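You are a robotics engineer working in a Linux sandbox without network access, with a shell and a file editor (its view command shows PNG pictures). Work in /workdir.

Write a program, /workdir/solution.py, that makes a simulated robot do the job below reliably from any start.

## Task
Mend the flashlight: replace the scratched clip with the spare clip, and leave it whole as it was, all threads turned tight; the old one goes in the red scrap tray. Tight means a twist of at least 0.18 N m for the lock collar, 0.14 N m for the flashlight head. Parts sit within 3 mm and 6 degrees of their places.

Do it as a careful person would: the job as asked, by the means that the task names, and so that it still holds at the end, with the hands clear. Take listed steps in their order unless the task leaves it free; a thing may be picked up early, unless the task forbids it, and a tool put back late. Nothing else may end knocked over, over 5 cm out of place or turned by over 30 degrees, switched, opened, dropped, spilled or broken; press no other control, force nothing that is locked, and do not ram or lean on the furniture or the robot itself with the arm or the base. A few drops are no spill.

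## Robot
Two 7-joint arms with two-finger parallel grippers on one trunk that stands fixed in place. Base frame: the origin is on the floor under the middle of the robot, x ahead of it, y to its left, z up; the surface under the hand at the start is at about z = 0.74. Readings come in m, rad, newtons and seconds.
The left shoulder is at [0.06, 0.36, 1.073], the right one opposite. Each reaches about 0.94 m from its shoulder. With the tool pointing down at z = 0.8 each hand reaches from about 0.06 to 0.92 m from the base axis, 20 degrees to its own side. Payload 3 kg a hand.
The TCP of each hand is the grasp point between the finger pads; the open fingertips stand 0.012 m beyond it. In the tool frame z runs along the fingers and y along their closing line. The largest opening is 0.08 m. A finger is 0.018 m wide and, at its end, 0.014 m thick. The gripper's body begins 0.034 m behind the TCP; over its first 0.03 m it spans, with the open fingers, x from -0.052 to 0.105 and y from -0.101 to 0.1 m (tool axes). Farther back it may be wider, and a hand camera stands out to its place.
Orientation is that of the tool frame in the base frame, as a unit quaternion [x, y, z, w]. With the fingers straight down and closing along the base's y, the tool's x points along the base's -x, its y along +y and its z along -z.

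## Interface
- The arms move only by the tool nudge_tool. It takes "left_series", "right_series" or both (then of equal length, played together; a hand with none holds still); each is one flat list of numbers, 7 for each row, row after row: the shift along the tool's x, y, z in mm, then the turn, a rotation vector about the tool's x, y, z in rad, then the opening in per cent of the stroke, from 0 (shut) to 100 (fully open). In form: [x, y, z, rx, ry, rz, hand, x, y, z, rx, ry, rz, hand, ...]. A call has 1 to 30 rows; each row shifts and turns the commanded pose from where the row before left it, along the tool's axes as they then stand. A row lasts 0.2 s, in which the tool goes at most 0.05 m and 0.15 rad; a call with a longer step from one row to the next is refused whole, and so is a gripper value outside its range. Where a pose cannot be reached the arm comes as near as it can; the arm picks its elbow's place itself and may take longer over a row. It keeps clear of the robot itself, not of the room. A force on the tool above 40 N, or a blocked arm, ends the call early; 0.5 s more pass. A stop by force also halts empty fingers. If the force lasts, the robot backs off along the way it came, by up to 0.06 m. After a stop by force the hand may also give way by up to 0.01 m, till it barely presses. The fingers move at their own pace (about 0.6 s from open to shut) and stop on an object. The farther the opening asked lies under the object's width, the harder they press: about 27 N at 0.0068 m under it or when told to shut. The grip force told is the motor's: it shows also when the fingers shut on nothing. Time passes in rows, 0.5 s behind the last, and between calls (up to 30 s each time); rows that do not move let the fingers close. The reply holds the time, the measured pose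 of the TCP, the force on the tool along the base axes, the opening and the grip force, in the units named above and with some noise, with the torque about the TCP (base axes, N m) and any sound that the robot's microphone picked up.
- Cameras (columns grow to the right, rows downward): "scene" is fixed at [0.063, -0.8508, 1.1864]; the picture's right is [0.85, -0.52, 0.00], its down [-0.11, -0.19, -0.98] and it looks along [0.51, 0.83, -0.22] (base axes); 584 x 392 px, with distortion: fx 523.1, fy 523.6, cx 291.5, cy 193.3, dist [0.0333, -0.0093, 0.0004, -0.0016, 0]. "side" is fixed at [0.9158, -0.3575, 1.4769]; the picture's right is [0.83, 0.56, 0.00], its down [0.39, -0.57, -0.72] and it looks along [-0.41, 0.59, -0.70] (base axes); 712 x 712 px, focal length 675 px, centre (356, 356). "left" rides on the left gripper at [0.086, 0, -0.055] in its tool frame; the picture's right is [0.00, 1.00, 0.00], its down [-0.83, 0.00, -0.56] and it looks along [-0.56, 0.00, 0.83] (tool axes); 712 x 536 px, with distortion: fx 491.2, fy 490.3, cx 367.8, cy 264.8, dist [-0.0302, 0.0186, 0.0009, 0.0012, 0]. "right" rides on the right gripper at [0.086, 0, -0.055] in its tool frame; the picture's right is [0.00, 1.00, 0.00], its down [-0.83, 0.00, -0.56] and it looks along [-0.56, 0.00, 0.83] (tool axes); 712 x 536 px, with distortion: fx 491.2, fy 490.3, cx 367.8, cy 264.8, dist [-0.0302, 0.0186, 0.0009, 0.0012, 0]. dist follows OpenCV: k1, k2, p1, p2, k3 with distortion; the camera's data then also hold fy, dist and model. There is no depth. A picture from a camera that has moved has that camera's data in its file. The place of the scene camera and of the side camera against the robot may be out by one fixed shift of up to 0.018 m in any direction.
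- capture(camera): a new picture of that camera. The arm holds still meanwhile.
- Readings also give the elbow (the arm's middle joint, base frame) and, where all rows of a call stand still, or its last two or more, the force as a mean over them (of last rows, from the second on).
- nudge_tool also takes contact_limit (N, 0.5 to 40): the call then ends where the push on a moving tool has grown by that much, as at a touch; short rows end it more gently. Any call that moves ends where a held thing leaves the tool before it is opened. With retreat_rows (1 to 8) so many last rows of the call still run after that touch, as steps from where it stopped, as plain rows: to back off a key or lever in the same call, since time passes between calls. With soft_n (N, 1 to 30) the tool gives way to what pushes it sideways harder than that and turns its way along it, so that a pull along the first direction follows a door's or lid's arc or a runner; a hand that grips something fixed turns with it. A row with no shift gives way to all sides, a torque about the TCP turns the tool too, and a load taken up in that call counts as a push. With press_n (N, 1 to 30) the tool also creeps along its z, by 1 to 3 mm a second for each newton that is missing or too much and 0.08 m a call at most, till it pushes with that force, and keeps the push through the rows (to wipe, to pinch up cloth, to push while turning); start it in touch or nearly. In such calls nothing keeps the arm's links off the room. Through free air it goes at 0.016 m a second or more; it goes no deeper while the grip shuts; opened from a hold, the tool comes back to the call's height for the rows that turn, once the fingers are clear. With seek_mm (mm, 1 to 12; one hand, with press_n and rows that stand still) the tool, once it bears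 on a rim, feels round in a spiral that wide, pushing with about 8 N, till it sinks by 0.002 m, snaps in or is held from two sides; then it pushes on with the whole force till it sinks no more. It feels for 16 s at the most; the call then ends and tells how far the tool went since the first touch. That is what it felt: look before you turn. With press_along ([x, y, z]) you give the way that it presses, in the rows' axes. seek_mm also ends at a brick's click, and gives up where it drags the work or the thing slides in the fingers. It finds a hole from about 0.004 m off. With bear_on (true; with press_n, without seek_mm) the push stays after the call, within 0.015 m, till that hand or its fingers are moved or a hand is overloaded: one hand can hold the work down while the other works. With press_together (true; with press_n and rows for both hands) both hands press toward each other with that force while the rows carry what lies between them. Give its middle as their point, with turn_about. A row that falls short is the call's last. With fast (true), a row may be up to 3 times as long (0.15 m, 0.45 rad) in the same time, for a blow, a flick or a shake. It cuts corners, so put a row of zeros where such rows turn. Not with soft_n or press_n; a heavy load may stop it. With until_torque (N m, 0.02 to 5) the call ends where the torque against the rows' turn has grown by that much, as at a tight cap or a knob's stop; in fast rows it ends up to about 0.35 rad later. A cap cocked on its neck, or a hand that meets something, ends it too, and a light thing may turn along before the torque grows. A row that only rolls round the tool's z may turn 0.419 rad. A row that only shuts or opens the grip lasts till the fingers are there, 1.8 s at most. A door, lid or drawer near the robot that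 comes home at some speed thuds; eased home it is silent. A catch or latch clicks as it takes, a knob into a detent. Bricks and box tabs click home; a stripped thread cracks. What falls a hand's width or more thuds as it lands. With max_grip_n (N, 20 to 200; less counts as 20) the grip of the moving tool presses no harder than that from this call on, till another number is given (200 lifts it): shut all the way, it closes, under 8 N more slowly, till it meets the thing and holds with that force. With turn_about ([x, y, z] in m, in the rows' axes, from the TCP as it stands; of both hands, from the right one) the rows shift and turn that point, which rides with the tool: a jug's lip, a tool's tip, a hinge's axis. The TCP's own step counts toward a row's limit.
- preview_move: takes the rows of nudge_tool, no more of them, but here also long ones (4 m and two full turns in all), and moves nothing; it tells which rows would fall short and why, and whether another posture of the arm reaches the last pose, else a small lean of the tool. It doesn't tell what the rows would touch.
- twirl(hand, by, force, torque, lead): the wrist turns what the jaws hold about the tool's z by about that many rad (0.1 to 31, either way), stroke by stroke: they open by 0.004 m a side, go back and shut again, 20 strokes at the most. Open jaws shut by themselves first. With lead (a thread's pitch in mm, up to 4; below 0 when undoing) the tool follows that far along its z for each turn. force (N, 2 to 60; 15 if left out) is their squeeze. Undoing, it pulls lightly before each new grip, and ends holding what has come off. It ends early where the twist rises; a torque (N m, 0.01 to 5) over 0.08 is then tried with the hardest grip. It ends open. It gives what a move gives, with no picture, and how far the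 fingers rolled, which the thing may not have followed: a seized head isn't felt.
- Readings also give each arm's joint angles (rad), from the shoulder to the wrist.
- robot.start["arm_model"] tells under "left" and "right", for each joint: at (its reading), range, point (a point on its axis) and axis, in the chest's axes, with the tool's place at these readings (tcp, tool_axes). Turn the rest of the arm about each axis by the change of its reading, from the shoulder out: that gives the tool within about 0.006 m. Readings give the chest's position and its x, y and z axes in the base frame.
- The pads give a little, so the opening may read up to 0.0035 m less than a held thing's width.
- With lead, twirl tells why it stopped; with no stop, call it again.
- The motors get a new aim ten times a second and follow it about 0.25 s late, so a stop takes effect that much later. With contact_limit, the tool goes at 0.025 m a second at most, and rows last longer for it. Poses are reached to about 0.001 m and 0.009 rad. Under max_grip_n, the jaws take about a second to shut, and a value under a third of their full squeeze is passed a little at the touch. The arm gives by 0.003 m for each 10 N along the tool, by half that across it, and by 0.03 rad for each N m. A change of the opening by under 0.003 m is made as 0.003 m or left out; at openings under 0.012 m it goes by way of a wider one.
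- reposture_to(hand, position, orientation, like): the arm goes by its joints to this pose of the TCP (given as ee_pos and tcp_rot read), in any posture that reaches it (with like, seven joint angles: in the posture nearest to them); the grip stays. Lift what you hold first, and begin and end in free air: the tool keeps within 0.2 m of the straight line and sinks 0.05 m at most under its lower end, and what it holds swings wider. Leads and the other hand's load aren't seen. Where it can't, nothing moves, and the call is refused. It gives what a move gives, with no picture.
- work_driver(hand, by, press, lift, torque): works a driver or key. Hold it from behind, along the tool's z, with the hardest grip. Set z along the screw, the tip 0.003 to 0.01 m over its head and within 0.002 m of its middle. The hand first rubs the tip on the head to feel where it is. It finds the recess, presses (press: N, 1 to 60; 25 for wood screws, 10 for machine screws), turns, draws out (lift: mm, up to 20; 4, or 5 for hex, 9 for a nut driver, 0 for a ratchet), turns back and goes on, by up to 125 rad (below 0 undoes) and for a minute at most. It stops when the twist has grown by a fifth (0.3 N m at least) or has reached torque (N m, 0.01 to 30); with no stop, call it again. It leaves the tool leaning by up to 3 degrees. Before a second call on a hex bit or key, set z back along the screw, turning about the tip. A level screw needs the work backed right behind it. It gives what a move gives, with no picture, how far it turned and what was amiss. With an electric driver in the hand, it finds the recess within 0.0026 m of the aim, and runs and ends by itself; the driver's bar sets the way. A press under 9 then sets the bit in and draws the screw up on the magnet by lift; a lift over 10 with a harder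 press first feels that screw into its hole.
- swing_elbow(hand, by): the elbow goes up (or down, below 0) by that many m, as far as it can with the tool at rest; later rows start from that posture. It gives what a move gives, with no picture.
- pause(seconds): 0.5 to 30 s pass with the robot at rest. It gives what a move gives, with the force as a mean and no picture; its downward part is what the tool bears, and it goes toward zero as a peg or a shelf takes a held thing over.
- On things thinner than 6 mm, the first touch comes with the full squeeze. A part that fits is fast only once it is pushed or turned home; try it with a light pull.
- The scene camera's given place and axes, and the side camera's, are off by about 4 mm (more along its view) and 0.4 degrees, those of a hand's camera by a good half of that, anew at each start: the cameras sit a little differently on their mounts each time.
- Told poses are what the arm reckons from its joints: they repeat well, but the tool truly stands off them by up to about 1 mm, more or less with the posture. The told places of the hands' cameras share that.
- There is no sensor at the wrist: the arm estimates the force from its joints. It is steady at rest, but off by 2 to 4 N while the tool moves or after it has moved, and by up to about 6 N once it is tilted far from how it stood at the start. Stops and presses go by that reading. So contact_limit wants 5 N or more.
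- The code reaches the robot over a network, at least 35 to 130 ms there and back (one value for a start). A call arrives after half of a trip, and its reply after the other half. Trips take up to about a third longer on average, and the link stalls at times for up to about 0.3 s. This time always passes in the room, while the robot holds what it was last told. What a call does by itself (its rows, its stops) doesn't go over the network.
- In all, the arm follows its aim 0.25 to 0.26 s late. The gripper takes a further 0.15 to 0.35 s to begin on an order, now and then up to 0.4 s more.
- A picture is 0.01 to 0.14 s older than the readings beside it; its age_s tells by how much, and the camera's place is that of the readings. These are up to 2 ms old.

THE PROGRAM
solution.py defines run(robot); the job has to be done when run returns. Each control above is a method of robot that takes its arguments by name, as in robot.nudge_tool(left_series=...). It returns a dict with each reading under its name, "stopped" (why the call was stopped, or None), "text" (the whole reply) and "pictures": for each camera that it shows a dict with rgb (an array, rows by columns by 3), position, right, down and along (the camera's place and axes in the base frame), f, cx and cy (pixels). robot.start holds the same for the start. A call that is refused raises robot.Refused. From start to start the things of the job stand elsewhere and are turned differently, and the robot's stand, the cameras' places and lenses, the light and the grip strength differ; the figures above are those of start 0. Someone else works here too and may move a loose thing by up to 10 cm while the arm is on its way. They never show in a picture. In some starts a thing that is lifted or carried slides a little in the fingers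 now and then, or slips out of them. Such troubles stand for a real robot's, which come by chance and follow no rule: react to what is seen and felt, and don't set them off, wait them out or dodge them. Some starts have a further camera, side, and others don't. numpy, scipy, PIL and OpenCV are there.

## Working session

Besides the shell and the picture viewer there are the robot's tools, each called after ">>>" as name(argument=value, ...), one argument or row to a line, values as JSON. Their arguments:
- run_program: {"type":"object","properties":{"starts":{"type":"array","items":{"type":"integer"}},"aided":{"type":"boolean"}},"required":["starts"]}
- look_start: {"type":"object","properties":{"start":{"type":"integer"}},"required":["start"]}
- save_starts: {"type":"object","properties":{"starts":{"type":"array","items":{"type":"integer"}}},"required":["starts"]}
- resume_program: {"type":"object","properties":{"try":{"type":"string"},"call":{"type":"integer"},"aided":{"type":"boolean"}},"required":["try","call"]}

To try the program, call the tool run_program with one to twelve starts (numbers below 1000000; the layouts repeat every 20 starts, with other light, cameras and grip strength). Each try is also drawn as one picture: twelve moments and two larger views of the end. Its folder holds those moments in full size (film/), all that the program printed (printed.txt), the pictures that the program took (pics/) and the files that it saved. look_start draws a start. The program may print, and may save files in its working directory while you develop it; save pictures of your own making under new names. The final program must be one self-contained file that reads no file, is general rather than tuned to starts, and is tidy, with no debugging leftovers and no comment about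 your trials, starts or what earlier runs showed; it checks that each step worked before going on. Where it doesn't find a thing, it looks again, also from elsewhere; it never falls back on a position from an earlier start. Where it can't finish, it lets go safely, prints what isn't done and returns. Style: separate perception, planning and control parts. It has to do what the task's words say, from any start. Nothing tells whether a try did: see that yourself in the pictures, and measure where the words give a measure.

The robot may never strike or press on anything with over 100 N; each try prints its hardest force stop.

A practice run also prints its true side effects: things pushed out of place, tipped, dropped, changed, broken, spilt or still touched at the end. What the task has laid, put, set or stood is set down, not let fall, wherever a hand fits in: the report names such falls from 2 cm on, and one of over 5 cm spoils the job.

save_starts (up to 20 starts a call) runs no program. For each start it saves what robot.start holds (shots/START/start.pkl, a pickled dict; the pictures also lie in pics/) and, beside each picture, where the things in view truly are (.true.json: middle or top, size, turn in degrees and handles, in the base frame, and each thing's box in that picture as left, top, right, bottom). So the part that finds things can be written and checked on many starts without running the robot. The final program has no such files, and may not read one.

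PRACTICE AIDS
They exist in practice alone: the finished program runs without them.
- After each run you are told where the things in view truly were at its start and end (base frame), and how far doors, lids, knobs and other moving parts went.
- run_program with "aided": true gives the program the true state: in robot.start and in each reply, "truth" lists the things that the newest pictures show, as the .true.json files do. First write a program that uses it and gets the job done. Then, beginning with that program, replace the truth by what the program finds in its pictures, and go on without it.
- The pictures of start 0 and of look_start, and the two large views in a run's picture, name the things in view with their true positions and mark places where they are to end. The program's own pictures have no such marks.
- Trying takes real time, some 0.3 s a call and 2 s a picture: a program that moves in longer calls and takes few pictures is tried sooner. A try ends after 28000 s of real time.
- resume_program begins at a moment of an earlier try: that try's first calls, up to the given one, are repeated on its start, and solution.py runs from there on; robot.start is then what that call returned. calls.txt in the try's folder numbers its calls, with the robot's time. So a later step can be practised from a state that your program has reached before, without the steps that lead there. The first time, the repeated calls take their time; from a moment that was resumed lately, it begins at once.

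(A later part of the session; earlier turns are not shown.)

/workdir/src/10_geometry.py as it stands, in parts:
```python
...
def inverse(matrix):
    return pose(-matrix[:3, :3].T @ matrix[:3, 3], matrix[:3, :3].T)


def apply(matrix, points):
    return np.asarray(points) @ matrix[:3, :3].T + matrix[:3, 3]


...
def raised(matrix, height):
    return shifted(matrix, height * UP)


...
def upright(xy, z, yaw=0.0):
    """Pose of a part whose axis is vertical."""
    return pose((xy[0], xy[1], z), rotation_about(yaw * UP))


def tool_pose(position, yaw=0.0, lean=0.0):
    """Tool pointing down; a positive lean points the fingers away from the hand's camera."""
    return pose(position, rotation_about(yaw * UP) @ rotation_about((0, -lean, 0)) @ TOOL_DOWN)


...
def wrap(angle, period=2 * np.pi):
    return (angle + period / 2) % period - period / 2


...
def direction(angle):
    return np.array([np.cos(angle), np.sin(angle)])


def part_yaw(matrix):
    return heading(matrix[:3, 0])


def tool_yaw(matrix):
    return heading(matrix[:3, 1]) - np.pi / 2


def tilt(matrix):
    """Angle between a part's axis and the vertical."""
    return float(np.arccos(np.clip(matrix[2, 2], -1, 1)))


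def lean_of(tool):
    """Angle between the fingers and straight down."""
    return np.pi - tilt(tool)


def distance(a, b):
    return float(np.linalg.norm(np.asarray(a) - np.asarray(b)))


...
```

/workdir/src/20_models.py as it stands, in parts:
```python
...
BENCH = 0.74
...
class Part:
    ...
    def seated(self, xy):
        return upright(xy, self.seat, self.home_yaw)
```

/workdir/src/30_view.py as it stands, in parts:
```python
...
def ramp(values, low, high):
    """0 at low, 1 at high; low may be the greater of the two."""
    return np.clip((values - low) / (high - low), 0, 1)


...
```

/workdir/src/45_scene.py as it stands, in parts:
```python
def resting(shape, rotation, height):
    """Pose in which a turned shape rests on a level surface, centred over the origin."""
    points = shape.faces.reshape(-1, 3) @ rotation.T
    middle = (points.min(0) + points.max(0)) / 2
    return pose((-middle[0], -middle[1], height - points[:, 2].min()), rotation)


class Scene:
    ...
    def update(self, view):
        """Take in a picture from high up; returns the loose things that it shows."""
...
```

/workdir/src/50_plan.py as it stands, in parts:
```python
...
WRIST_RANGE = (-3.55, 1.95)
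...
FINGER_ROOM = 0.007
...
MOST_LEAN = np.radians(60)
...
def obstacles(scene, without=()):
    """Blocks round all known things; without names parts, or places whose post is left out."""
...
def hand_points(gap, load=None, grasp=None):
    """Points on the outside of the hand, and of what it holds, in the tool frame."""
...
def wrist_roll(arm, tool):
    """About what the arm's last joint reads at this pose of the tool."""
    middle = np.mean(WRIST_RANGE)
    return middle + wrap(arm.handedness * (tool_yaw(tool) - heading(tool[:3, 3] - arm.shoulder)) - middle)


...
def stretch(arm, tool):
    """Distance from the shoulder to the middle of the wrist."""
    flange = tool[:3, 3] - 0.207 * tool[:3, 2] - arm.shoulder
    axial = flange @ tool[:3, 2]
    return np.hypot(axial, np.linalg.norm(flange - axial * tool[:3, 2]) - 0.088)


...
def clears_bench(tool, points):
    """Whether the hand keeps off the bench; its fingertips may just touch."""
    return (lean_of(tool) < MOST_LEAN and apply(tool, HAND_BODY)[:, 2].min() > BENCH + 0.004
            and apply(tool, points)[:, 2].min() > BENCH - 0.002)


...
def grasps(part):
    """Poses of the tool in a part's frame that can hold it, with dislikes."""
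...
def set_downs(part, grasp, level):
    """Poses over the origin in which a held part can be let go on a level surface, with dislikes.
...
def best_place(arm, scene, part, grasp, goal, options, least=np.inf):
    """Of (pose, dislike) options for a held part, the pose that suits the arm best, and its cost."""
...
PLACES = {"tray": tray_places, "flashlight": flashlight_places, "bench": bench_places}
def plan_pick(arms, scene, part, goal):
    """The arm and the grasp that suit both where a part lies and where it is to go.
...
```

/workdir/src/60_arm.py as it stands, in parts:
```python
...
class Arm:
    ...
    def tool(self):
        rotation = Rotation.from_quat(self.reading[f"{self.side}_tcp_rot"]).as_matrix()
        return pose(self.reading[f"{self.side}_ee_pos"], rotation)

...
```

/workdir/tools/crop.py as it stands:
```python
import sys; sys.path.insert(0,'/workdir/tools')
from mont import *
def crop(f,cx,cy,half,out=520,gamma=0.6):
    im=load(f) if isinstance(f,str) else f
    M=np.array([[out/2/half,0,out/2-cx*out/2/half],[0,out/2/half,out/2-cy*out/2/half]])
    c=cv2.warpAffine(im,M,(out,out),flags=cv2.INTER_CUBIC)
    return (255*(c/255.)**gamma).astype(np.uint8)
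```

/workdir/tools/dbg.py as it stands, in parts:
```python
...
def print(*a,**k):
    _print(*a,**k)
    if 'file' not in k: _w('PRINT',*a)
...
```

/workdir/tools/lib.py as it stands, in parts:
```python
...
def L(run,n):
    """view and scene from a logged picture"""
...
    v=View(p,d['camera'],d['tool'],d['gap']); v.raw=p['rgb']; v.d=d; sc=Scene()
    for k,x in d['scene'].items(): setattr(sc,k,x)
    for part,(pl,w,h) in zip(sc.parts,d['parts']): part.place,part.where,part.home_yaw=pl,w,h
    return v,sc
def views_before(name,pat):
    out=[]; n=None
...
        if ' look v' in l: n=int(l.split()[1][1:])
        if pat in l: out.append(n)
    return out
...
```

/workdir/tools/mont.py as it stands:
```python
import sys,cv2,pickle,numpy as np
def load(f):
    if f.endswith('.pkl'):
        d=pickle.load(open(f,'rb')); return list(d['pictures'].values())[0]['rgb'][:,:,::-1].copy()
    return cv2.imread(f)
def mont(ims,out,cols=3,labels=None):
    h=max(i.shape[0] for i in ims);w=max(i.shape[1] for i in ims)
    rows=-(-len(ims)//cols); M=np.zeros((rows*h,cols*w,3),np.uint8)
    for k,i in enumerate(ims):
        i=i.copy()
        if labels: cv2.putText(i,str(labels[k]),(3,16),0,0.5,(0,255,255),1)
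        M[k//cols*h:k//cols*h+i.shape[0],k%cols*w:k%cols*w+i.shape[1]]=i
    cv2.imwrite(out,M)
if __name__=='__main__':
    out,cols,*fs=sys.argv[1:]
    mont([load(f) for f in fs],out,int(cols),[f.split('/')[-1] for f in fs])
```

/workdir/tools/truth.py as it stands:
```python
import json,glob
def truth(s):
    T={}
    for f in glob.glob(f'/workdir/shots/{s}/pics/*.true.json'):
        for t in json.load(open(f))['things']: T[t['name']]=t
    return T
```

```bash
cd /workdir; cat tools/dbg.py tools/lib.py tools/t7.py tools/drop.py tools/build.sh tools/ed.py; nproc
```

```text
# ---- development logging ----
import pickle as _pickle, traceback as _tb, sys as _sys
_log=open('log.txt','w'); _n=[0]; _T={}; _job=[None]; _calls=[0]
def _w(*a): print(*a,file=_log,flush=True)
def _p(m): return '[%s] y%.1f t%.1f'%(' '.join('%.1f'%v for v in m[:3,3]*1000),np.degrees(part_yaw(m)),np.degrees(tilt(m)))
def _t(m): return '[%s] y%.1f l%.1f'%(' '.join('%.1f'%v for v in m[:3,3]*1000),np.degrees(wrap(tool_yaw(m))),np.degrees(np.arccos(np.clip(-m[2,2],-1,1))))
def _who(): return '<'.join(f.name for f in _tb.extract_stack()[::-1] if f.name[0] not in '_<' and f.name not in('nudge_tool','go','play','follow','run','move','main','look'))[:50]
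class _Robot:
    def __init__(s,r): s._r=r; s.start=r.start; s.Refused=r.Refused
    def nudge_tool(s,**k):
        r=s._r.nudge_tool(**k); _calls[0]+=1; side='left' if 'left_series' in k else 'right'
        m=pose(r[side+'_ee_pos'],Rotation.from_quat(r[side+'_tcp_rot']).as_matrix())
        extra=[l for l in r['text'].split('\n') if not l.startswith(('left','right','clock','chest','truth','stopped'))]
        _w('#%d t%.0f'%(_calls[0],r['clock']),side[0],_who(),_t(m),'gap%.1f'%(r[side+'_finger_gap']*1000),'G%.0f'%r[side+'_finger_force'],'Fz',r[side+'_ft_force'][2],'Tz',r[side+'_ft_torque'][2],'STOP '+r['stopped'].split(': ',1)[-1][:60] if r['stopped'] else '',extra or '')
        return r
    def capture(s,**k):
        r=s._r.capture(**k); _calls[0]+=1; _T.clear(); _T.update({t['name']:t for t in r.get('truth',[])}); s._pic=r['pictures'][k['camera']]; return r
def _wrap(cls,name,show):
    f=getattr(cls,name) if not isinstance(cls,dict) else cls[name]
    def _g(*a,**k):
        r=f(*a,**k); _w('     ',name,show(r,*a)); return r
    setattr(cls,name,_g) if not isinstance(cls,dict) else cls.__setitem__(name,_g)
def _seen(view,arm):
    _n[0]+=1; j=_job[0]
    st={k:v for k,v in vars(j.scene).items() if isinstance(v,np.ndarray)}
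    pic=dict(arm.robot._pic); pic['rgb']=cv2.imencode('.png',pic['rgb'])[1]
    _pickle.dump(dict(pic=pic,camera=view.camera,tool=view.tool,gap=view.gap,scene=st,parts=[(p.place,p.where,p.home_yaw) for p in j.scene.parts],grasp=j.grasp,truth=dict(_T)),open('v%03d.pkl'%_n[0],'wb'))
    return 'v%03d #%d %s '%(_n[0],_calls[0],_who())+'; '.join('%s %s y%s t%s'%(n,t['centre'],t['yaw'],t.get('tilt')) for n,t in _T.items() if j.held and 'centre' in t and (n==j.held.name or j.held.name=='top' and 'head' in n))
_wrap(Arm,'look',_seen)
_wrap(globals(),'fit_grasp',lambda r,v,p,g:'%s sup %.2f change mm %s deg %s -> %s'%(_job[0].held.name,r[1],((inverse(r[0])-inverse(g))[:3,3]*1000).round(1),np.degrees(rotation_vector(inverse(r[0])@g)).round(1),_p(v.tool@inverse(r[0]))))
_wrap(Scene,'measure_axis',lambda r,s,v:(r,(s.axis*1000).round(1)))
_wrap(Scene,'measure_seated',lambda r,s,v,p:(p.name,r and _p(p.where)))
_wrap(Scene,'measure_whole',lambda r,s,v:(r,[_p(p.where) for p in s.stack() if p is not s.grip]))
_wrap(Scene,'suspects',lambda r,s,v,p:(p.name,[(x*1000).round() for x in r],_T.get('flashlight head' if p is s.top else p.name)))
_wrap(globals(),'locate',lambda r,v,p,n:(p.name,_p(r[0]),round(r[1],2)))
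_wrap(globals(),'lies_in_tray',lambda r,*a:r)
_wrap(Job,'choose_place',lambda r,s,g,o:(g,_p(r),'tool',_t(r@s.grasp)))
_wrap(Scene,'find_part',lambda r,s,v,p:(p.name,r and _p(p.where)))
_wrap(Scene,'find_tray',lambda r,s,v:r and _p(s.tray))
_wrap(globals(),'calibrate',lambda r,*a:((r[0][:3,3]*1000).round(1),(rotation_vector(r[0])*1000).round(1),round(r[3],2)))
_wrap(globals(),'plan_pick',lambda r,a,s,p,g:(p.name,r[0].side,_t(r[1]),'world',_t(p.where@r[1])))
_wrap(Job,'comes_off',lambda r,s,p:(p.name,r))
_wrap(Scene,'measure_leg',lambda r,s,v:(r,_p(s.spare.where)))
_wrap(Job,'try_twist',lambda r,*a:round(r,2))
_print=print
def print(*a,**k):
    _print(*a,**k)
    if 'file' not in k: _w('PRINT',*a)
_init=Job.__init__
def _i(s,r): _job[0]=s; _init(s,r)
Job.__init__=_i
_run=run
def run(robot): _run(_Robot(robot))
import glob,pickle,sys
sys.path.insert(0,'/workdir/tools')
exec(''.join(open(f).read() for f in sorted(glob.glob('/workdir/src/[1-9]*.py'))))
from mont import mont
from truth import truth
def draw(img,view,shape,where,hidden=(),col=(0,255,255),zoom=1):
    pts,px,n=outline(view,shape,where,hidden)
    for p in px: cv2.circle(img,tuple((((p+0.5)*zoom-0.5)*16).astype(int)),12,col,-1,shift=4)
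def bgr(view): return np.ascontiguousarray(view.raw[:,:,::-1]) if hasattr(view,'raw') else np.clip(view.rgb[:,:,::-1],0,255).astype(np.uint8)
from crop import crop
MOUNT=pose((0.086,0,-0.055),Rotation.from_matrix(np.column_stack([(0,1,0),(-0.8269,0,-0.5623),(-0.5623,0,0.8269)])).as_matrix())
I4=np.eye(4)
def V(f,side='left',fix=I4):
    d=pickle.load(open(f if f.endswith('pkl') else f'/workdir/runs/{f}.pkl','rb')); p=d['pictures'][side]
    tool=pose(d[side+'_ee_pos'],told_camera(p)[:3,:3]@MOUNT[:3,:3].T)
    v=View(p,tool@MOUNT@fix,tool,d[side+'_finger_gap']); v.raw=p['rgb']; v.d=d; return v
def overlay(v,items,half=120,centre=None,out=520):
    c=v.project(items[0][1][None,:3,3])[0] if centre is None else np.array(centre,float)
    im=crop(bgr(v),c[0],c[1],half,out); k=out/2/half
    for it in items:
        pts,px,n=outline(v,it[0],it[1],it[2] if len(it)>2 else ())
        for p in px: cv2.circle(im,tuple((((p-c)*k+out/2)*16).astype(int)),16,(0,255,255),-1,shift=4)
    return im
def D(s,run='012'): return pickle.load(open(f'/workdir/runs/{run}_start{s}/data.pkl','rb'))
def W(d,fix=I4):
    side=d['side']; p=d['pictures'][side]
    tool=pose(d[side+'_ee_pos'],told_camera(p)[:3,:3]@MOUNT[:3,:3].T)
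    v=View(p,tool@MOUNT@fix,tool,d[side+'_finger_gap']); v.raw=p['rgb']; v.d=d; return v
def L(run,n):
    """view and scene from a logged picture"""
    d=pickle.load(open(glob.glob(f'/workdir/runs/{run}/v{n:03d}.pkl')[0],'rb')); p=dict(d['pic']); p['rgb']=cv2.imdecode(p['rgb'],1)
    v=View(p,d['camera'],d['tool'],d['gap']); v.raw=p['rgb']; v.d=d; sc=Scene()
    for k,x in d['scene'].items(): setattr(sc,k,x)
    for part,(pl,w,h) in zip(sc.parts,d['parts']): part.place,part.where,part.home_yaw=pl,w,h
    return v,sc
def views_before(name,pat):
    out=[]; n=None
    for l in open(glob.glob(f'/workdir/runs/{name}')[0]+'/log.txt'):
        if ' look v' in l: n=int(l.split()[1][1:])
        if pat in l: out.append(n)
    return out
def sheet(ims,cols,f='/workdir/view/a.png'):
    ims=list(ims)
    while len(ims)%cols: ims.append(ims[0]*0)
    cv2.imwrite(f,np.vstack([np.hstack(ims[i:i+cols]) for i in range(0,len(ims),cols)]))
from lib import *
import time
fixes=pickle.load(open('/workdir/view/fixes.pkl','rb'))
class FakeArm:
    def __init__(s,side): s.side=side; s.handedness=1 if side=='left' else -1; s.shoulder=np.array([.06,.36*s.handedness,1.073]); s.tool=tool_pose((.57,.04,1.12))
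ims=[]
for s in range(10):
    d=D(s); print(s,list(d) if s==0 else '')
    v=W(d['over'],fixes[s]); sc=Scene(); t0=time.process_time()
    sc.fixture=find_fixture(v); sc.set_axis(sc.fixture[:,3]); seen=sc.update(v)
    print(' seen',[getattr(p,'name','tray') for p in seen],'card',None if sc.card is None else ((sc.card[:2,3]-sc.axis).round(3),round(np.degrees(part_yaw(sc.card)))),'%.1fs'%(time.process_time()-t0))
    views=[W(d['cal%d'%i],fixes[s]) for i in range(4)]
    ch,fx,cp,sup=calibrate(views,sc.fixture,*sc.crown()); sc.set_axis(cp[:,3])
    for w in views: w.camera=w.camera@ch
    t0=time.process_time(); ok=sc.measure_headings(views); print(' head',ok,np.degrees([sc.lanyard.home_yaw,sc.old.home_yaw]).round(1),'%.1fs'%(time.process_time()-t0))
    arms=[FakeArm('left'),FakeArm('right')]; arms.sort(key=lambda a:distance(a.shoulder,sc.fixture[:3,3]))
    im=bgr(v).copy()
    for part,goal in ((sc.top,'bench'),(sc.lanyard,'bench'),(sc.grip,'bench'),(sc.old,'tray'),(sc.spare,'flashlight'),(sc.grip,'flashlight'),(sc.lanyard,'flashlight'),(sc.top,'flashlight')):
        t0=time.process_time()
        try:
            arm,g=plan_pick(arms,sc,part,goal); part.place='hand'
            opts=parking_places(sc,part) if goal=='bench' else places(sc,part,goal)
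            w,c=best_place(arm,sc,part,g,goal,opts)
            print('  ',part.name,goal,arm.side,'yaw %.0f lean %.0f'%(np.degrees(wrap(tool_yaw(g))),np.degrees(np.arccos(-g[2,2]))),None if w is None else (w[:2,3]-sc.axis).round(3),'cost %.2f'%c,'%.1fs'%(time.process_time()-t0))
            part.where=w; part.place=goal
            if goal!='flashlight': draw(im,v,part.body,w)
        except Trouble as e: print('  ',e); part.place=goal; part.where=part.seated(sc.axis)
    if sc.card is not None:
        a,b=v.project(apply(sc.card,[(0,-.2,0),(0,.2,0)])).astype(int); cv2.line(im,tuple(a),tuple(b),(255,0,255),2)
    ims.append(cv2.resize(im,None,fx=.5,fy=.5,interpolation=cv2.INTER_AREA))
cv2.imwrite('/workdir/view/t7.png',np.vstack([np.hstack(ims[:5]),np.hstack(ims[5:])]))
# ---- development: drop every part on its way and take pictures of it ----
def _run(robot):
    job=Job(robot); sc=job.scene; job.find_flashlight()
    rng=np.random.default_rng(int(abs(sc.axis[0]*1e7+sc.axis[1]*1e8))%100000)
    global THREAD_LENGTH
    orig=job.regrip; n=[0]
    def regrip(*a,**k):
        n[0]+=1
        if n[0]==4: _w('NEG',job.comes_off(sc.top))
        orig(*a,**k)
    job.regrip=regrip
    for part in (sc.top,sc.lanyard,sc.grip,sc.old,sc.spare):
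        try:
            job.take(part,'bench' if part is not sc.old else 'tray'); arm=job.arm
            where,_=best_place(arm,sc,part,job.grasp,'bench',[(raised(w,.06),d) for w,d in parking_places(sc,part)])
            h=rng.choice([.0,.03,.07]); share=rng.uniform(.35,1)
            t=raised(where@job.grasp,h+(.02 if part in (sc.old,sc.spare) else -.02))
            if part in (sc.old,sc.lanyard): t[:2,3]=sc.axis+share*(t[:2,3]-sc.axis); t[2,3]=max(t[2,3],.9 if share<.9 else 0)
            job.travel(t); arm.set_fingers(arm.gap+.003); arm.set_fingers(.056); job.held=None; part.place='lost'; arm.lift(.05)
            for k,v in zip(range(2),job.overviews()): sc.update(v)
            tr=_T.get('flashlight head' if part is sc.top else part.name); _w('DROP',part.name,round(t[2,3],3),tr)
            if tr and tr['centre'][2]>.73:
                p=np.array(tr['centre'])
                for roll in (0,-1.6): job.look_down_on(p,yaw_for_roll(arm,p,roll),.075); _w('CLOSE',part.name)
                part.place='bench'; part.where=upright(p,BENCH+(.056 if part in (sc.old,sc.spare) else 0))
                sc.find_part=lambda v,p,f=Scene.find_part:p.place=='peg' and f(sc,v,p)
        except Trouble as e:
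            print('trouble',e); job.held=None; part.place='lost'; job.arm.set_fingers(.056); job.arm.lift(.05)
#!/bin/bash
# build.sh [extra files...] : concatenates src into solution.py
cd /workdir; python3 - "$@" <<'P'
import glob,sys
open('solution.py','w').write('\n\n\n'.join(open(f).read().strip('\n') for f in sorted(glob.glob('src/[1-9]*.py'))+sys.argv[1:])+'\n')
P
python3 -m py_compile solution.py && wc -l solution.py
def ed(name,*pairs):
    import glob
    f=glob.glob(f'/workdir/src/{name}*.py')[0]; s=open(f).read()
    for a,b in zip(pairs[::2],pairs[1::2]):
        assert s.count(a)==1,(s.count(a),a)
        s=s.replace(a,b)
    open(f,'w').write(s)
2
```

```bash
cd /workdir/tools; cat > t26.py <<'E'
from lib import *
import time,re
class FakeArm:
    def __init__(s,side): s.side=side; s.handedness=1 if side=='left' else -1; s.shoulder=np.array([.06,.36*s.handedness,1.073]); s.tool=tool_pose((.57,.04,1.12)); s.missed=[]; s.gap=.05
def scene_of(run):
    ns=views_before(run,'plan_pick'); 
    # first overview with tray and peg known
    for n in range(6,12):
        v,sc=L(run,n)
        if v.tool[2,3]>1.05:
            sc.update(v)
            if sc.tray is not None and sc.peg is not None: return v,sc
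    return None,None
def show(g): return 'yaw %.0f lean %.0f'%(np.degrees(wrap(tool_yaw(g))),np.degrees(lean_of(g)))
if __name__=='__main__':
  for run in sys.argv[1:]:
    v,sc=scene_of(run)
    if sc is None: print(run,'none'); continue
    print(run,sc.axis.round(3),'tray',(sc.tray[:2,3]-sc.axis).round(3),'peg',(sc.peg[:2,3]-sc.axis).round(3),round(np.degrees(part_yaw(sc.peg))))
    for p in sc.parts[:4]: p.place='flashlight'; p.where=p.seated(sc.axis)
    arms=[FakeArm('left'),FakeArm('right')]; arms.sort(key=lambda a:distance(a.shoulder,sc.fixture[:3,3]))
    for part,goal in ((sc.top,'bench'),(sc.lanyard,'bench'),(sc.grip,'bench'),(sc.old,'tray'),(sc.spare,'flashlight'),(sc.grip,'flashlight'),(sc.lanyard,'flashlight'),(sc.top,'flashlight')):
        t0=time.process_time()
        try:
            arm,g=plan_pick(arms,sc,part,goal); t1=time.process_time(); part.place='hand'
            w,c=best_place(arm,sc,part,g,goal,PLACES[goal](sc,part,g))
            print('  ',part.name,goal,arm.side,show(g),None if w is None else ((w[:2,3]-sc.axis).round(3),round(np.degrees(tilt(w))),show(w@g)),'cost %.2f'%c,'%.1fs %.1fs'%(t1-t0,time.process_time()-t1))
            part.where=w; part.place=goal
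        except Trouble as e: print('  ',e); part.place=goal; part.where=part.seated(sc.axis)
E
python3 t26.py 023_start21 023_start22 023_start27 023_start28
```

```text
023_start21 [0.755 0.07 ] tray [-0.073 -0.101] peg [ 0.021 -0.211] -23
   top bench left yaw 15 lean 0 (array([0.028, 0.106]), 0, 'yaw -120 lean 0') cost 0.66 0.0s 0.0s
   lanyard ring bench left yaw 62 lean 0 (array([-0.092,  0.094]), 0, 'yaw -20 lean 0') cost 0.86 0.0s 0.0s
   grip ring bench left yaw 15 lean 0 (array([-0.041,  0.155]), 0, 'yaw -40 lean 0') cost 1.84 0.0s 0.0s
   scratched clip tray left yaw 0 lean 20 (array([-0.08 , -0.115]), 35, 'yaw -120 lean 15') cost 3.64 3.6s 0.4s
   spare clip flashlight right yaw 15 lean 12 (array([0., 0.]), 0, 'yaw 18 lean 12') cost 0.13 0.1s 0.0s
   grip ring flashlight left yaw 15 lean 0 (array([0., 0.]), 0, 'yaw 17 lean 0') cost 0.00 0.1s 0.0s
   lanyard ring flashlight left yaw 62 lean 0 (array([0., 0.]), 0, 'yaw 65 lean 0') cost 0.39 0.1s 0.0s
   top flashlight left yaw 45 lean 0 (array([0., 0.]), 0, 'yaw 45 lean 0') cost 0.00 0.1s 0.0s
023_start22 [0.755 0.17 ] tray [-0.096 -0.15 ] peg [ 0.049 -0.095] -15
   top bench left yaw 15 lean 0 (array([0.028, 0.106]), 0, 'yaw -120 lean 0') cost 0.66 0.0s 0.0s
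   lanyard ring bench left yaw 62 lean 0 (array([-0.092,  0.054]), 0, 'yaw -20 lean 0') cost 0.66 0.0s 0.0s
   grip ring bench left yaw 15 lean 0 (array([-0.08 ,  0.139]), 0, 'yaw 20 lean 0') cost 1.37 0.0s 0.0s
   scratched clip tray left yaw 0 lean 20 (array([-0.115, -0.15 ]), 46, 'yaw -180 lean 26') cost 2.36 2.0s 0.4s
   spare clip flashlight left yaw 160 lean 12 (array([0., 0.]), 0, 'yaw 162 lean 12') cost 0.69 0.0s 0.0s
   grip ring flashlight left yaw 15 lean 0 (array([0., 0.]), 0, 'yaw 17 lean 0') cost 0.00 0.1s 0.0s
   lanyard ring flashlight left yaw 62 lean 0 (array([0., 0.]), 0, 'yaw 64 lean 0') cost 0.00 0.1s 0.0s
   top flashlight left yaw 45 lean 0 (array([0., 0.]), 0, 'yaw 45 lean 0') cost 0.00 0.1s 0.0s
023_start27 [0.755 0.12 ] tray [-0.095 -0.149] peg [ 0.044 -0.167] 0
   top bench left yaw 15 lean 0 (array([0.055, 0.095]), 0, 'yaw -140 lean 0') cost 0.66 0.0s 0.0s
   lanyard ring bench left yaw 62 lean 0 (array([-0.092,  0.053]), 0, 'yaw -40 lean 0') cost 0.66 0.0s 0.1s
   grip ring bench left yaw 15 lean 0 (array([-0.035,  0.13 ]), 0, 'yaw -40 lean 0') cost 0.91 0.0s 0.0s
   scratched clip tray left yaw 0 lean 20 (array([-0.115, -0.149]), 46, 'yaw -180 lean 26') cost 2.37 1.7s 0.3s
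   spare clip flashlight left yaw 0 lean 25 (array([0., 0.]), 0, 'yaw 2 lean 25') cost 0.00 0.0s 0.0s
   grip ring flashlight left yaw 15 lean 0 (array([0., 0.]), 0, 'yaw 17 lean 0') cost 0.00 0.1s 0.0s
   lanyard ring flashlight left yaw 62 lean 0 (array([0., 0.]), 0, 'yaw 65 lean 0') cost 0.04 0.1s 0.0s
   top flashlight left yaw 45 lean 0 (array([0., 0.]), 0, 'yaw 45 lean 0') cost 0.00 0.1s 0.0s
023_start28 [0.755 0.019] tray [-0.095 -0.15 ] peg [ 0.042 -0.198] -29
   top bench left yaw 0 lean 10 (array([0.028, 0.106]), 0, 'yaw -80 lean 10') cost 0.66 0.0s 0.0s
   lanyard ring bench left yaw -90 lean 0 (array([-0.083,  0.08 ]), 0, 'yaw -20 lean 0') cost 0.66 0.0s 0.0s
   grip ring bench left yaw 0 lean 0 (array([-0.155,  0.041]), 0, 'yaw 0 lean 0') cost 1.49 0.1s 0.0s
   scratched clip tray left yaw 0 lean 20 (array([-0.114, -0.15 ]), 46, 'yaw -180 lean 26') cost 2.37 1.5s 0.2s
   spare clip flashlight right yaw 0 lean 6 (array([0., 0.]), 0, 'yaw 3 lean 6') cost 0.01 0.0s 0.0s
   grip ring flashlight left yaw 0 lean 0 (array([0., 0.]), 0, 'yaw 2 lean 0') cost 0.14 0.2s 0.0s
   lanyard ring flashlight left yaw -90 lean 0 (array([0., 0.]), 0, 'yaw -88 lean 0') cost 0.20 0.1s 0.0s
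   top flashlight left yaw 0 lean 10 (array([0., 0.]), 0, 'yaw 0 lean 10') cost 0.00 0.1s 0.0s
```

```bash
cd /workdir/tools; cat > t27.py <<'E'
from t26 import *
rng=np.random.default_rng(1)
for run in sys.argv[1:]:
    v,sc=scene_of(run)
    arms=[FakeArm('left'),FakeArm('right')]; arms.sort(key=lambda a:distance(a.shoulder,sc.fixture[:3,3]))
    for part,goal,ks in ((sc.top,'flashlight',(1,2)),(sc.old,'tray',(0,3,4)),(sc.spare,'flashlight',(0,3,4))):
      for k in ks:
        for rep in range(3):
          for p in sc.parts[:4]: p.place='flashlight'; p.where=p.seated(sc.axis)
          for p in sc.parts[:4]:
              if p is not part: p.place='lost'
          if part is sc.spare: sc.old.place='lost'
          a=rng.uniform(0,2*np.pi); xy=sc.axis+rng.uniform(.08,.13)*direction(rng.uniform(1.2,4))
          part.where=upright(xy,0,a)@resting(part.body,part.rests[k][0],BENCH); part.place='astray'
          line='%s rest%d yaw %4.0f:'%(part.name,k,np.degrees(a))
          for step in range(4):
            t0=time.process_time()
            try:
                arm,g=plan_pick(arms,sc,part,goal); t1=time.process_time(); pick=part.where@g; part.place='hand'
                w,c=best_place(arm,sc,part,g,goal,PLACES[goal](sc,part,g)); got=goal
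                if w is None: w,c=best_place(arm,sc,part,g,'bench',PLACES['bench'](sc,part,g)); got='bench'
                line+=' | %s pick(%s) '%(arm.side[0],show(pick))
                if w is None: line+='NO PLACE'; break
                line+='%s tilt %.0f (%s) c%.1f %.1fs %.1fs'%(got,np.degrees(tilt(w)),show(w@g),c,t1-t0,time.process_time()-t1)
                part.where=w; part.place=got if tilt(w)<.1 else 'astray'
                if got==goal or tilt(w)>.1: break
            except Trouble as e: line+=' '+str(e); break
          print(line)
E
python3 t27.py 023_start21 023_start28 
```

```text
top rest1 yaw  184: | l pick(yaw -176 lean 15) bench tilt 15 (yaw -160 lean 60) c3.9 0.1s 0.4s
top rest1 yaw  342: | l pick(yaw -18 lean 25) bench tilt 5 (yaw -160 lean 60) c2.9 0.1s 0.7s | l pick(yaw -25 lean 5) flashlight tilt 0 (yaw 165 lean 0) c0.0 0.1s 0.0s
top rest1 yaw  298: | l pick(yaw -62 lean 25) bench tilt 5 (yaw -160 lean 60) c2.9 0.1s 0.7s | l pick(yaw -25 lean 5) flashlight tilt 0 (yaw 165 lean 0) c0.0 0.1s 0.0s
top rest2 yaw   10: | l pick(yaw 10 lean 20) bench tilt 105 (yaw -180 lean 55) c56.3 1.0s 0.2s
top rest2 yaw  119: | l pick(yaw -16 lean 20) bench tilt 105 (yaw -180 lean 55) c56.3 0.7s 0.2s
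top rest2 yaw  163: | l pick(yaw -17 lean 25) bench tilt 105 (yaw -180 lean 50) c56.0 0.6s 0.2s
scratched clip rest0 yaw   73: no hand can take the scratched clip
scratched clip rest0 yaw  101: no hand can take the scratched clip
scratched clip rest0 yaw  346: | l pick(yaw -14 lean 9) tray tilt 56 (yaw -105 lean 9) c4.3 4.1s 0.2s
scratched clip rest3 yaw  100: no hand can take the scratched clip
scratched clip rest3 yaw  186: | l pick(yaw 6 lean 20) tray tilt 75 (yaw -15 lean 35) c69.7 0.2s 0.1s
scratched clip rest3 yaw  280: no hand can take the scratched clip
scratched clip rest4 yaw   14: | l pick(yaw -166 lean 45) tray tilt 6 (yaw -15 lean 51) c14.8 0.8s 0.1s
scratched clip rest4 yaw   22: no hand can take the scratched clip
scratched clip rest4 yaw  213: no hand can take the scratched clip
spare clip rest0 yaw  183: no hand can take the spare clip
spare clip rest0 yaw   53: no hand can take the spare clip
spare clip rest0 yaw  283: no hand can take the spare clip
spare clip rest3 yaw   69: no hand can take the spare clip
spare clip rest3 yaw  310: | l pick(yaw -50 lean 25) bench tilt 9 (yaw -180 lean 56) c21.7 0.2s 0.2s
spare clip rest3 yaw   99: no hand can take the spare clip
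spare clip rest4 yaw  259: | l pick(yaw 79 lean 40) bench tilt 1 (yaw -80 lean 51) c17.0 0.1s 0.3s | l pick(yaw -124 lean 1) flashlight tilt 0 (yaw -177 lean 0) c0.0 0.1s 0.0s
spare clip rest4 yaw   77: | r pick(yaw 77 lean 20) bench tilt 14 (yaw -180 lean 56) c24.1 0.1s 0.1s
spare clip rest4 yaw  347: | l pick(yaw 167 lean 40) bench tilt 1 (yaw -80 lean 51) c17.0 0.2s 0.3s | l pick(yaw -124 lean 1) flashlight tilt 0 (yaw -177 lean 0) c0.0 0.1s 0.0s
top rest1 yaw  322: | l pick(yaw -38 lean 25) bench tilt 5 (yaw -180 lean 60) c2.8 0.1s 0.7s | l pick(yaw -30 lean 6) flashlight tilt 0 (yaw -90 lean 10) c0.0 0.2s 0.0s
top rest1 yaw    9: no hand can take the top
top rest1 yaw  298: | l pick(yaw -62 lean 25) bench tilt 5 (yaw -180 lean 60) c2.8 0.0s 0.7s | l pick(yaw -30 lean 6) flashlight tilt 0 (yaw -90 lean 10) c0.0 0.2s 0.0s
top rest2 yaw   88: | l pick(yaw -32 lean 20) bench tilt 105 (yaw -180 lean 55) c56.1 0.6s 0.2s
top rest2 yaw  299: | l pick(yaw -16 lean 25) bench tilt 105 (yaw -180 lean 50) c55.8 0.7s 0.2s
top rest2 yaw   59: | l pick(yaw -16 lean 25) bench tilt 105 (yaw -180 lean 50) c55.8 0.6s 0.2s
scratched clip rest0 yaw  249: no hand can take the scratched clip
scratched clip rest0 yaw    2: no hand can take the scratched clip
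scratched clip rest0 yaw   38: no hand can take the scratched clip
scratched clip rest3 yaw  261: | l pick(yaw -99 lean 25) tray tilt 9 (yaw -180 lean 56) c20.9 0.3s 0.0s
scratched clip rest3 yaw  312: | r pick(yaw 132 lean 45) tray tilt 6 (yaw 0 lean 51) c14.5 0.3s 0.1s
scratched clip rest3 yaw  123: | l pick(yaw -57 lean 5) tray tilt 49 (yaw 0 lean 46) c46.2 0.3s 0.1s
scratched clip rest4 yaw  359: | l pick(yaw 179 lean 45) tray tilt 6 (yaw 0 lean 51) c14.5 0.3s 0.1s
scratched clip rest4 yaw   26: | l pick(yaw -154 lean 25) tray tilt 14 (yaw 0 lean 51) c23.1 0.7s 0.1s
scratched clip rest4 yaw  251: | l pick(yaw 71 lean 45) tray tilt 6 (yaw 0 lean 51) c14.5 0.2s 0.1s
spare clip rest0 yaw  152: | l pick(yaw -28 lean 26) flashlight tilt 0 (yaw -177 lean 30) c0.2 0.0s 0.0s
spare clip rest0 yaw  211: | l pick(yaw -149 lean 26) flashlight tilt 0 (yaw 3 lean 30) c0.2 0.1s 0.0s
spare clip rest0 yaw  131: | l pick(yaw -49 lean 26) flashlight tilt 0 (yaw -177 lean 30) c0.2 0.0s 0.0s
spare clip rest3 yaw   40: no hand can take the spare clip
spare clip rest3 yaw  113: no hand can take the spare clip
spare clip rest3 yaw  350: | l pick(yaw 170 lean 40) bench tilt 1 (yaw -60 lean 51) c17.0 0.2s 0.3s no hand can take the spare clip
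spare clip rest4 yaw  273: no hand can take the spare clip
spare clip rest4 yaw  248: | l pick(yaw 68 lean 35) bench tilt 4 (yaw -60 lean 51) c19.1 0.1s 0.3s | l pick(yaw -104 lean 4) flashlight tilt 0 (yaw -177 lean 0) c0.1 0.0s 0.0s
spare clip rest4 yaw  176: no hand can take the spare clip
```

```bash
cd /workdir/tools; cat > t28.py <<'E'
from t26 import *
from collections import Counter
def why(arm,tool,points,blocks):
    if not clears_bench(tool,points): return 'bench'
    reach = max(stretch(arm, tool), stretch(arm, raised(tool, 0.08)))
    slant = ramp(lean_of(tool), 0.45, MOST_LEAN); roll = wrist_roll(arm, tool)
    spare_roll = min(roll - WRIST_RANGE[0], WRIST_RANGE[1] - roll) - 0.25 * slant
    room=[b.distance(apply(tool,points)) for b in blocks]
    return '+'.join(n for n,c in (('reach',reach>.711),('roll',spare_roll<.12),('room%d'%np.argmin(room),min(room)<.001)) if c) or 'ok'
if __name__=='__main__':
  rng=np.random.default_rng(1)
  v,sc=scene_of('023_start21')
  arms=[FakeArm('left'),FakeArm('right')]
  for p in sc.parts[:4]: p.place='lost'
  for part,ks in ((sc.top,(1,)),(sc.old,(0,3,4))):
    for k in ks:
      part.where=upright(sc.axis+(-.1,.05),0,0)@resting(part.body,part.rests[k][0],BENCH); part.place='astray'
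      points=hand_points(part.width+2*FINGER_ROOM)
      print(part.name,k,[(round(np.degrees(wrap(tool_yaw(part.where@g)))),round(np.degrees(lean_of(part.where@g))*np.sign(-(part.where@g)[2,0])),round((part.where@g)[2,3]-BENCH,3),len(set_downs(part,g,BENCH))) for g,_ in grasps(part) if clears_bench(part.where@g,points)])
      for rep in range(6):
          a=rng.uniform(0,2*np.pi); xy=sc.axis+rng.uniform(.08,.13)*direction(rng.uniform(1.2,4))
          part.where=upright(xy,0,a)@resting(part.body,part.rests[k][0],BENCH)
          blocks=obstacles(sc,(part,part.place))
          print('  ',(xy-sc.axis).round(2),round(np.degrees(a)),[dict(Counter(why(arm,part.where@g,points,blocks) for g,_ in grasps(part))) for arm in arms])
      part.place='lost'
  print([ (i,inverse(b.into)[:3,3].round(2),b.half.round(3)) for i,b in enumerate(blocks)])
E
python3 t28.py
```

```text
top 1 [(0, -50, np.float64(0.023), 6), (0, -45, np.float64(0.023), 6), (0, -40, np.float64(0.023), 6), (0, -35, np.float64(0.024), 6), (0, -30, np.float64(0.024), 6), (0, -25, np.float64(0.024), 6), (0, -20, np.float64(0.024), 6), (0, -15, np.float64(0.024), 6), (0, -10, np.float64(0.024), 6), (0, -5, np.float64(0.024), 6), (0, 0, np.float64(0.024), 6), (0, 5, np.float64(0.024), 6), (0, 10, np.float64(0.024), 6), (0, 15, np.float64(0.024), 6), (0, 20, np.float64(0.024), 6), (0, 25, np.float64(0.024), 6), (-180, -50, np.float64(0.023), 6), (-180, -45, np.float64(0.023), 6), (-180, -40, np.float64(0.023), 6), (-180, -35, np.float64(0.024), 6), (-180, -30, np.float64(0.024), 6), (-180, -25, np.float64(0.024), 6), (-180, -20, np.float64(0.024), 6), (-180, -15, np.float64(0.024), 6), (-180, -10, np.float64(0.024), 6), (-180, -5, np.float64(0.024), 6), (-180, 0, np.float64(0.024), 6), (-180, 5, np.float64(0.024),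 6), (-180, 10, np.float64(0.024), 6), (-180, 15, np.float64(0.024), 6), (-180, 20, np.float64(0.024), 5), (-180, 25, np.float64(0.024), 5)]
   [-0.    0.13] 184 [{'bench': 112, 'ok': 23, 'reach': 8, 'reach+room10': 1}, {'bench': 112, 'reach': 31, 'reach+room10': 1}]
   [-0.07  0.07] 342 [{'bench': 112, 'reach+room2': 4, 'room2': 13, 'room3': 1, 'ok': 14}, {'bench': 112, 'reach+room2': 13, 'reach+room3': 1, 'reach': 3, 'ok': 11, 'room2': 4}]
   [-0.09  0.04] 298 [{'bench': 112, 'reach+room2': 1, 'room2': 7, 'ok': 8, 'roll': 4, 'roll+room2': 12}, {'bench': 112, 'roll+room2': 3, 'room2': 16, 'ok': 8, 'reach': 4, 'reach+room2': 1}]
   [-0.11  0.05] 10 [{'bench': 112, 'reach+room2': 1, 'room2': 14, 'ok': 17}, {'bench': 112, 'reach+room2': 9, 'reach': 2, 'ok': 15, 'room2': 6}]
   [-0.05  0.11] 119 [{'bench': 112, 'roll': 7, 'roll+room2': 9, 'reach+room2': 3, 'room2': 3, 'room3': 1, 'ok': 9}, {'bench': 112, 'reach': 16, 'reach+room2': 12, 'reach+roll+room2': 3, 'reach+room3': 1}]
   [-0.06  0.06] 163 [{'bench': 112, 'ok': 7, 'room3': 3, 'room2': 17, 'reach+room2': 5}, {'bench': 112, 'ok': 7, 'room3': 2, 'room2': 4, 'reach+room2': 18, 'reach+room3': 1}]
scratched clip 0 [(-180, -44, np.float64(0.02), 6), (-180, -39, np.float64(0.02), 6), (-180, -34, np.float64(0.021), 6), (-180, -29, np.float64(0.022), 6), (-180, -24, np.float64(0.022), 5), (-180, -19, np.float64(0.022), 4), (-180, -14, np.float64(0.023), 3), (-180, -9, np.float64(0.023), 2), (-180, -4, np.float64(0.023), 1), (-180, 1, np.float64(0.023), 1), (-180, 6, np.float64(0.023), 2), (-180, 11, np.float64(0.023), 3), (-180, 16, np.float64(0.023), 4), (-180, 21, np.float64(0.023), 5), (-180, 26, np.float64(0.023), 6), (0, -46, np.float64(0.021), 6), (0, -41, np.float64(0.021), 6), (0, -36, np.float64(0.022), 6), (0, -31,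 np.float64(0.022), 6), (0, -26, np.float64(0.023), 6), (0, -21, np.float64(0.023), 5), (0, -16, np.float64(0.023), 4), (0, -11, np.float64(0.023), 3), (0, -6, np.float64(0.023), 2), (0, -1, np.float64(0.023), 1), (0, 4, np.float64(0.023), 1), (0, 9, np.float64(0.023), 2), (0, 14, np.float64(0.023), 3), (0, 19, np.float64(0.022), 4), (0, 24, np.float64(0.022), 5)]
   [-0.09 -0.01] 73 [{'bench': 76, 'room2': 29, 'roll+room2': 1}, {'bench': 76, 'roll+room2': 12, 'reach+roll+room2': 3, 'reach+room2': 7, 'room2': 8}]
   [-0.07 -0.08] 101 [{'bench': 76, 'reach+room3': 2, 'reach+room2': 1, 'room2': 12, 'roll+room2': 15}, {'bench': 76, 'roll+room3': 2, 'roll+room2': 13, 'reach+room2': 2, 'room2': 13}]
   [-0.11  0.05] 346 [{'bench': 76, 'ok': 10, 'room2': 15, 'room0': 1, 'reach+room2': 3, 'room3': 1}, {'bench': 76, 'ok': 10, 'room2': 8, 'reach+room2': 10, 'reach+room0': 1, 'reach+room3': 1}]
   [-0.06 -0.06] 100 [{'bench': 76, 'reach+room3': 1, 'reach+room2': 2, 'room2': 12, 'roll+room2': 15}, {'bench': 76, 'roll+room3': 1, 'roll+room2': 14, 'reach+room2': 4, 'room2': 11}]
   [-0.08  0.02] 186 [{'bench': 76, 'reach+room2': 1, 'room2': 13, 'room3': 1, 'ok': 15}, {'bench': 76, 'reach+room2': 7, 'reach+room3': 1, 'ok': 15, 'room2': 7}]
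   [-0.09 -0.06] 280 [{'bench': 76, 'roll+room2': 8, 'roll+room8': 4, 'roll+room5': 3, 'reach+room9': 3, 'reach+room3': 1, 'room2': 11}, {'bench': 76, 'room2': 8, 'room8': 4, 'room5': 3, 'roll+room9': 3, 'roll+room3': 1, 'roll+room2': 11}]
scratched clip 3 [(0, -45, np.float64(0.02), 5), (0, -40, np.float64(0.02), 6), (0, -35, np.float64(0.021), 6), (0, -30, np.float64(0.021), 6), (0, -25, np.float64(0.021), 6), (0, -20, np.float64(0.021), 6), (0, -15, np.float64(0.021), 6), (0, -10, np.float64(0.021), 6), (0, -5, np.float64(0.021), 6), (0, 0, np.float64(0.021), 6), (0, 5, np.float64(0.021), 6), (0, 10, np.float64(0.021), 6), (0, 15, np.float64(0.021), 6), (0, 20, np.float64(0.021), 6), (0, 25, np.float64(0.021), 6), (-180, -45, np.float64(0.02), 6), (-180, -40, np.float64(0.02), 6), (-180, -35, np.float64(0.021), 6), (-180, -30, np.float64(0.021), 6), (-180, -25, np.float64(0.021), 6), (-180, -20, np.float64(0.021), 6), (-180, -15, np.float64(0.021), 6), (-180, -10, np.float64(0.021), 6), (-180, -5, np.float64(0.021), 6), (-180, 0, np.float64(0.021), 6), (-180, 5, np.float64(0.021), 6), (-180, 10, np.float64(0.021), 6), (-180, 15, np.float64(0.021), 6), (-180, 20, np.float64(0.021), 6), (-180, 25, np.float64(0.021), 5)]
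   [-0.08  0.06] 14 [{'bench': 72, 'room2': 18, 'ok': 12}, {'bench': 72, 'reach+room2': 11, 'reach': 1, 'ok': 11, 'room2': 7}]
   [-0.1  -0.05] 22 [{'bench': 72, 'room2': 6, 'room3': 1, 'room8': 23}, {'bench': 72, 'reach+room2': 3, 'reach+room3': 1, 'room8': 23, 'room2': 3}]
   [-0.09 -0.04] 213 [{'bench': 72, 'room7': 8, 'room3': 2, 'room2': 18, 'reach+room2': 2}, {'bench': 72, 'room7': 8, 'room3': 2, 'room2': 10, 'reach+room2': 10}]
   [-0.1  -0.02] 183 [{'bench': 72, 'room7': 11, 'room2': 14, 'reach+room2': 4, 'room3': 1}, {'bench': 72, 'room7': 11, 'room2': 8, 'reach+room2': 10, 'room3': 1}]
   [-0.12  0.  ] 53 [{'bench': 72, 'room2': 14, 'room7': 16}, {'bench': 72, 'reach+room2': 4, 'room2': 1, 'room7': 10, 'roll+room7': 6, 'roll+room2': 9}]
   [-0.09 -0.03] 283 [{'bench': 72, 'reach+room2': 1, 'room2': 14, 'roll+room2': 15}, {'bench': 72, 'roll+room2': 15, 'reach+room2': 4, 'room2': 11}]
scratched clip 4 [(0, -45, np.float64(0.02), 5), (0, -40, np.float64(0.02), 6), (0, -35, np.float64(0.021), 6), (0, -30, np.float64(0.021), 6), (0, -25, np.float64(0.021), 6), (0, -20, np.float64(0.021), 6), (0, -15, np.float64(0.021), 6), (0, -10, np.float64(0.021), 6), (0, -5, np.float64(0.021), 6), (0, 0, np.float64(0.021), 6), (0, 5, np.float64(0.021), 6), (0, 10, np.float64(0.021), 6), (0, 15, np.float64(0.021), 6), (0, 20, np.float64(0.021), 6), (0, 25, np.float64(0.021), 6), (-180, -45, np.float64(0.02), 6), (-180, -40, np.float64(0.02), 6), (-180, -35, np.float64(0.021), 6), (-180, -30, np.float64(0.021), 6), (-180, -25, np.float64(0.021), 6), (-180, -20, np.float64(0.021), 6), (-180, -15, np.float64(0.021), 6), (-180, -10, np.float64(0.021), 6), (-180, -5, np.float64(0.021), 6), (-180, 0, np.float64(0.021), 6), (-180, 5, np.float64(0.021), 6), (-180, 10, np.float64(0.021),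 6), (-180, 15, np.float64(0.021), 6), (-180, 20, np.float64(0.021), 6), (-180, 25, np.float64(0.021), 5)]
   [-0.08 -0.04] 69 [{'bench': 72, 'roll+room2': 1, 'room2': 15, 'room8': 6, 'room7': 8}, {'bench': 72, 'reach+room2': 5, 'room2': 1, 'room8': 5, 'room7': 4, 'roll+room8': 1, 'roll+room7': 4, 'roll+room2': 9, 'reach+roll+room2': 1}]
   [-0.1   0.07] 310 [{'bench': 72, 'room2': 2, 'room3': 2, 'ok': 11, 'roll': 12, 'roll+room0': 2, 'roll+room2': 1}, {'bench': 72, 'reach+room2': 2, 'room3': 2, 'ok': 19, 'reach': 4, 'room0': 2, 'room2': 1}]
   [-0.08  0.01] 99 [{'bench': 72, 'roll+room2': 15, 'reach+room2': 1, 'room2': 14}, {'bench': 72, 'reach+room2': 4, 'room2': 11, 'roll+room2': 15}]
   [-0.05  0.11] 259 [{'bench': 72, 'room1': 1, 'ok': 24, 'room2': 5}, {'bench': 72, 'roll+room1': 1, 'roll': 2, 'reach+roll': 12, 'reach': 10, 'reach+room2': 5}]
   [-0.11 -0.03] 77 [{'bench': 72, 'roll+room2': 8, 'roll+room7': 1, 'roll': 5, 'roll+room9': 1, 'room9': 1, 'room8': 2, 'room2': 12}, {'bench': 72, 'reach+room2': 3, 'room2': 5, 'room7': 1, 'ok': 5, 'room9': 1, 'roll+room9': 1, 'roll+room8': 2, 'roll+room2': 12}]
   [-0.07  0.05] 347 [{'bench': 72, 'reach+room2': 2, 'room2': 11, 'room3': 2, 'ok': 15}, {'bench': 72, 'reach+room2': 8, 'reach+room3': 2, 'reach': 2, 'ok': 13, 'room2': 5}]
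[(0, array([0.75, 0.07, 0.75]), array([0.032, 0.032, 0.013])), (1, array([0.75, 0.07, 0.74]), array([0.012, 0.054, 0.004])), (2, array([0.75, 0.07, 0.79]), array([0.   , 0.   , 0.052])), (3, array([0.75, 0.07, 0.81]), array([0.   , 0.   , 0.066])), (4, array([ 0.78, -0.14,  0.74]), array([0.03 , 0.03 , 0.005])), (5, array([ 0.78, -0.14,  0.78]), array([0.   , 0.   , 0.041])), (6, array([ 0.74, -0.04,  0.75]), array([0.008, 0.045, 0.012])), (7, array([0.69, 0.02, 0.75]), array([0.055, 0.008, 0.012])), (8, array([ 0.62, -0.02,  0.75]), array([0.008, 0.045, 0.012])), (9, array([ 0.67, -0.08,  0.75]), array([0.055, 0.008, 0.012])), (10, array([1.02, 0.04, 0.85]), array([0.05 , 0.45 , 0.155]))]
```

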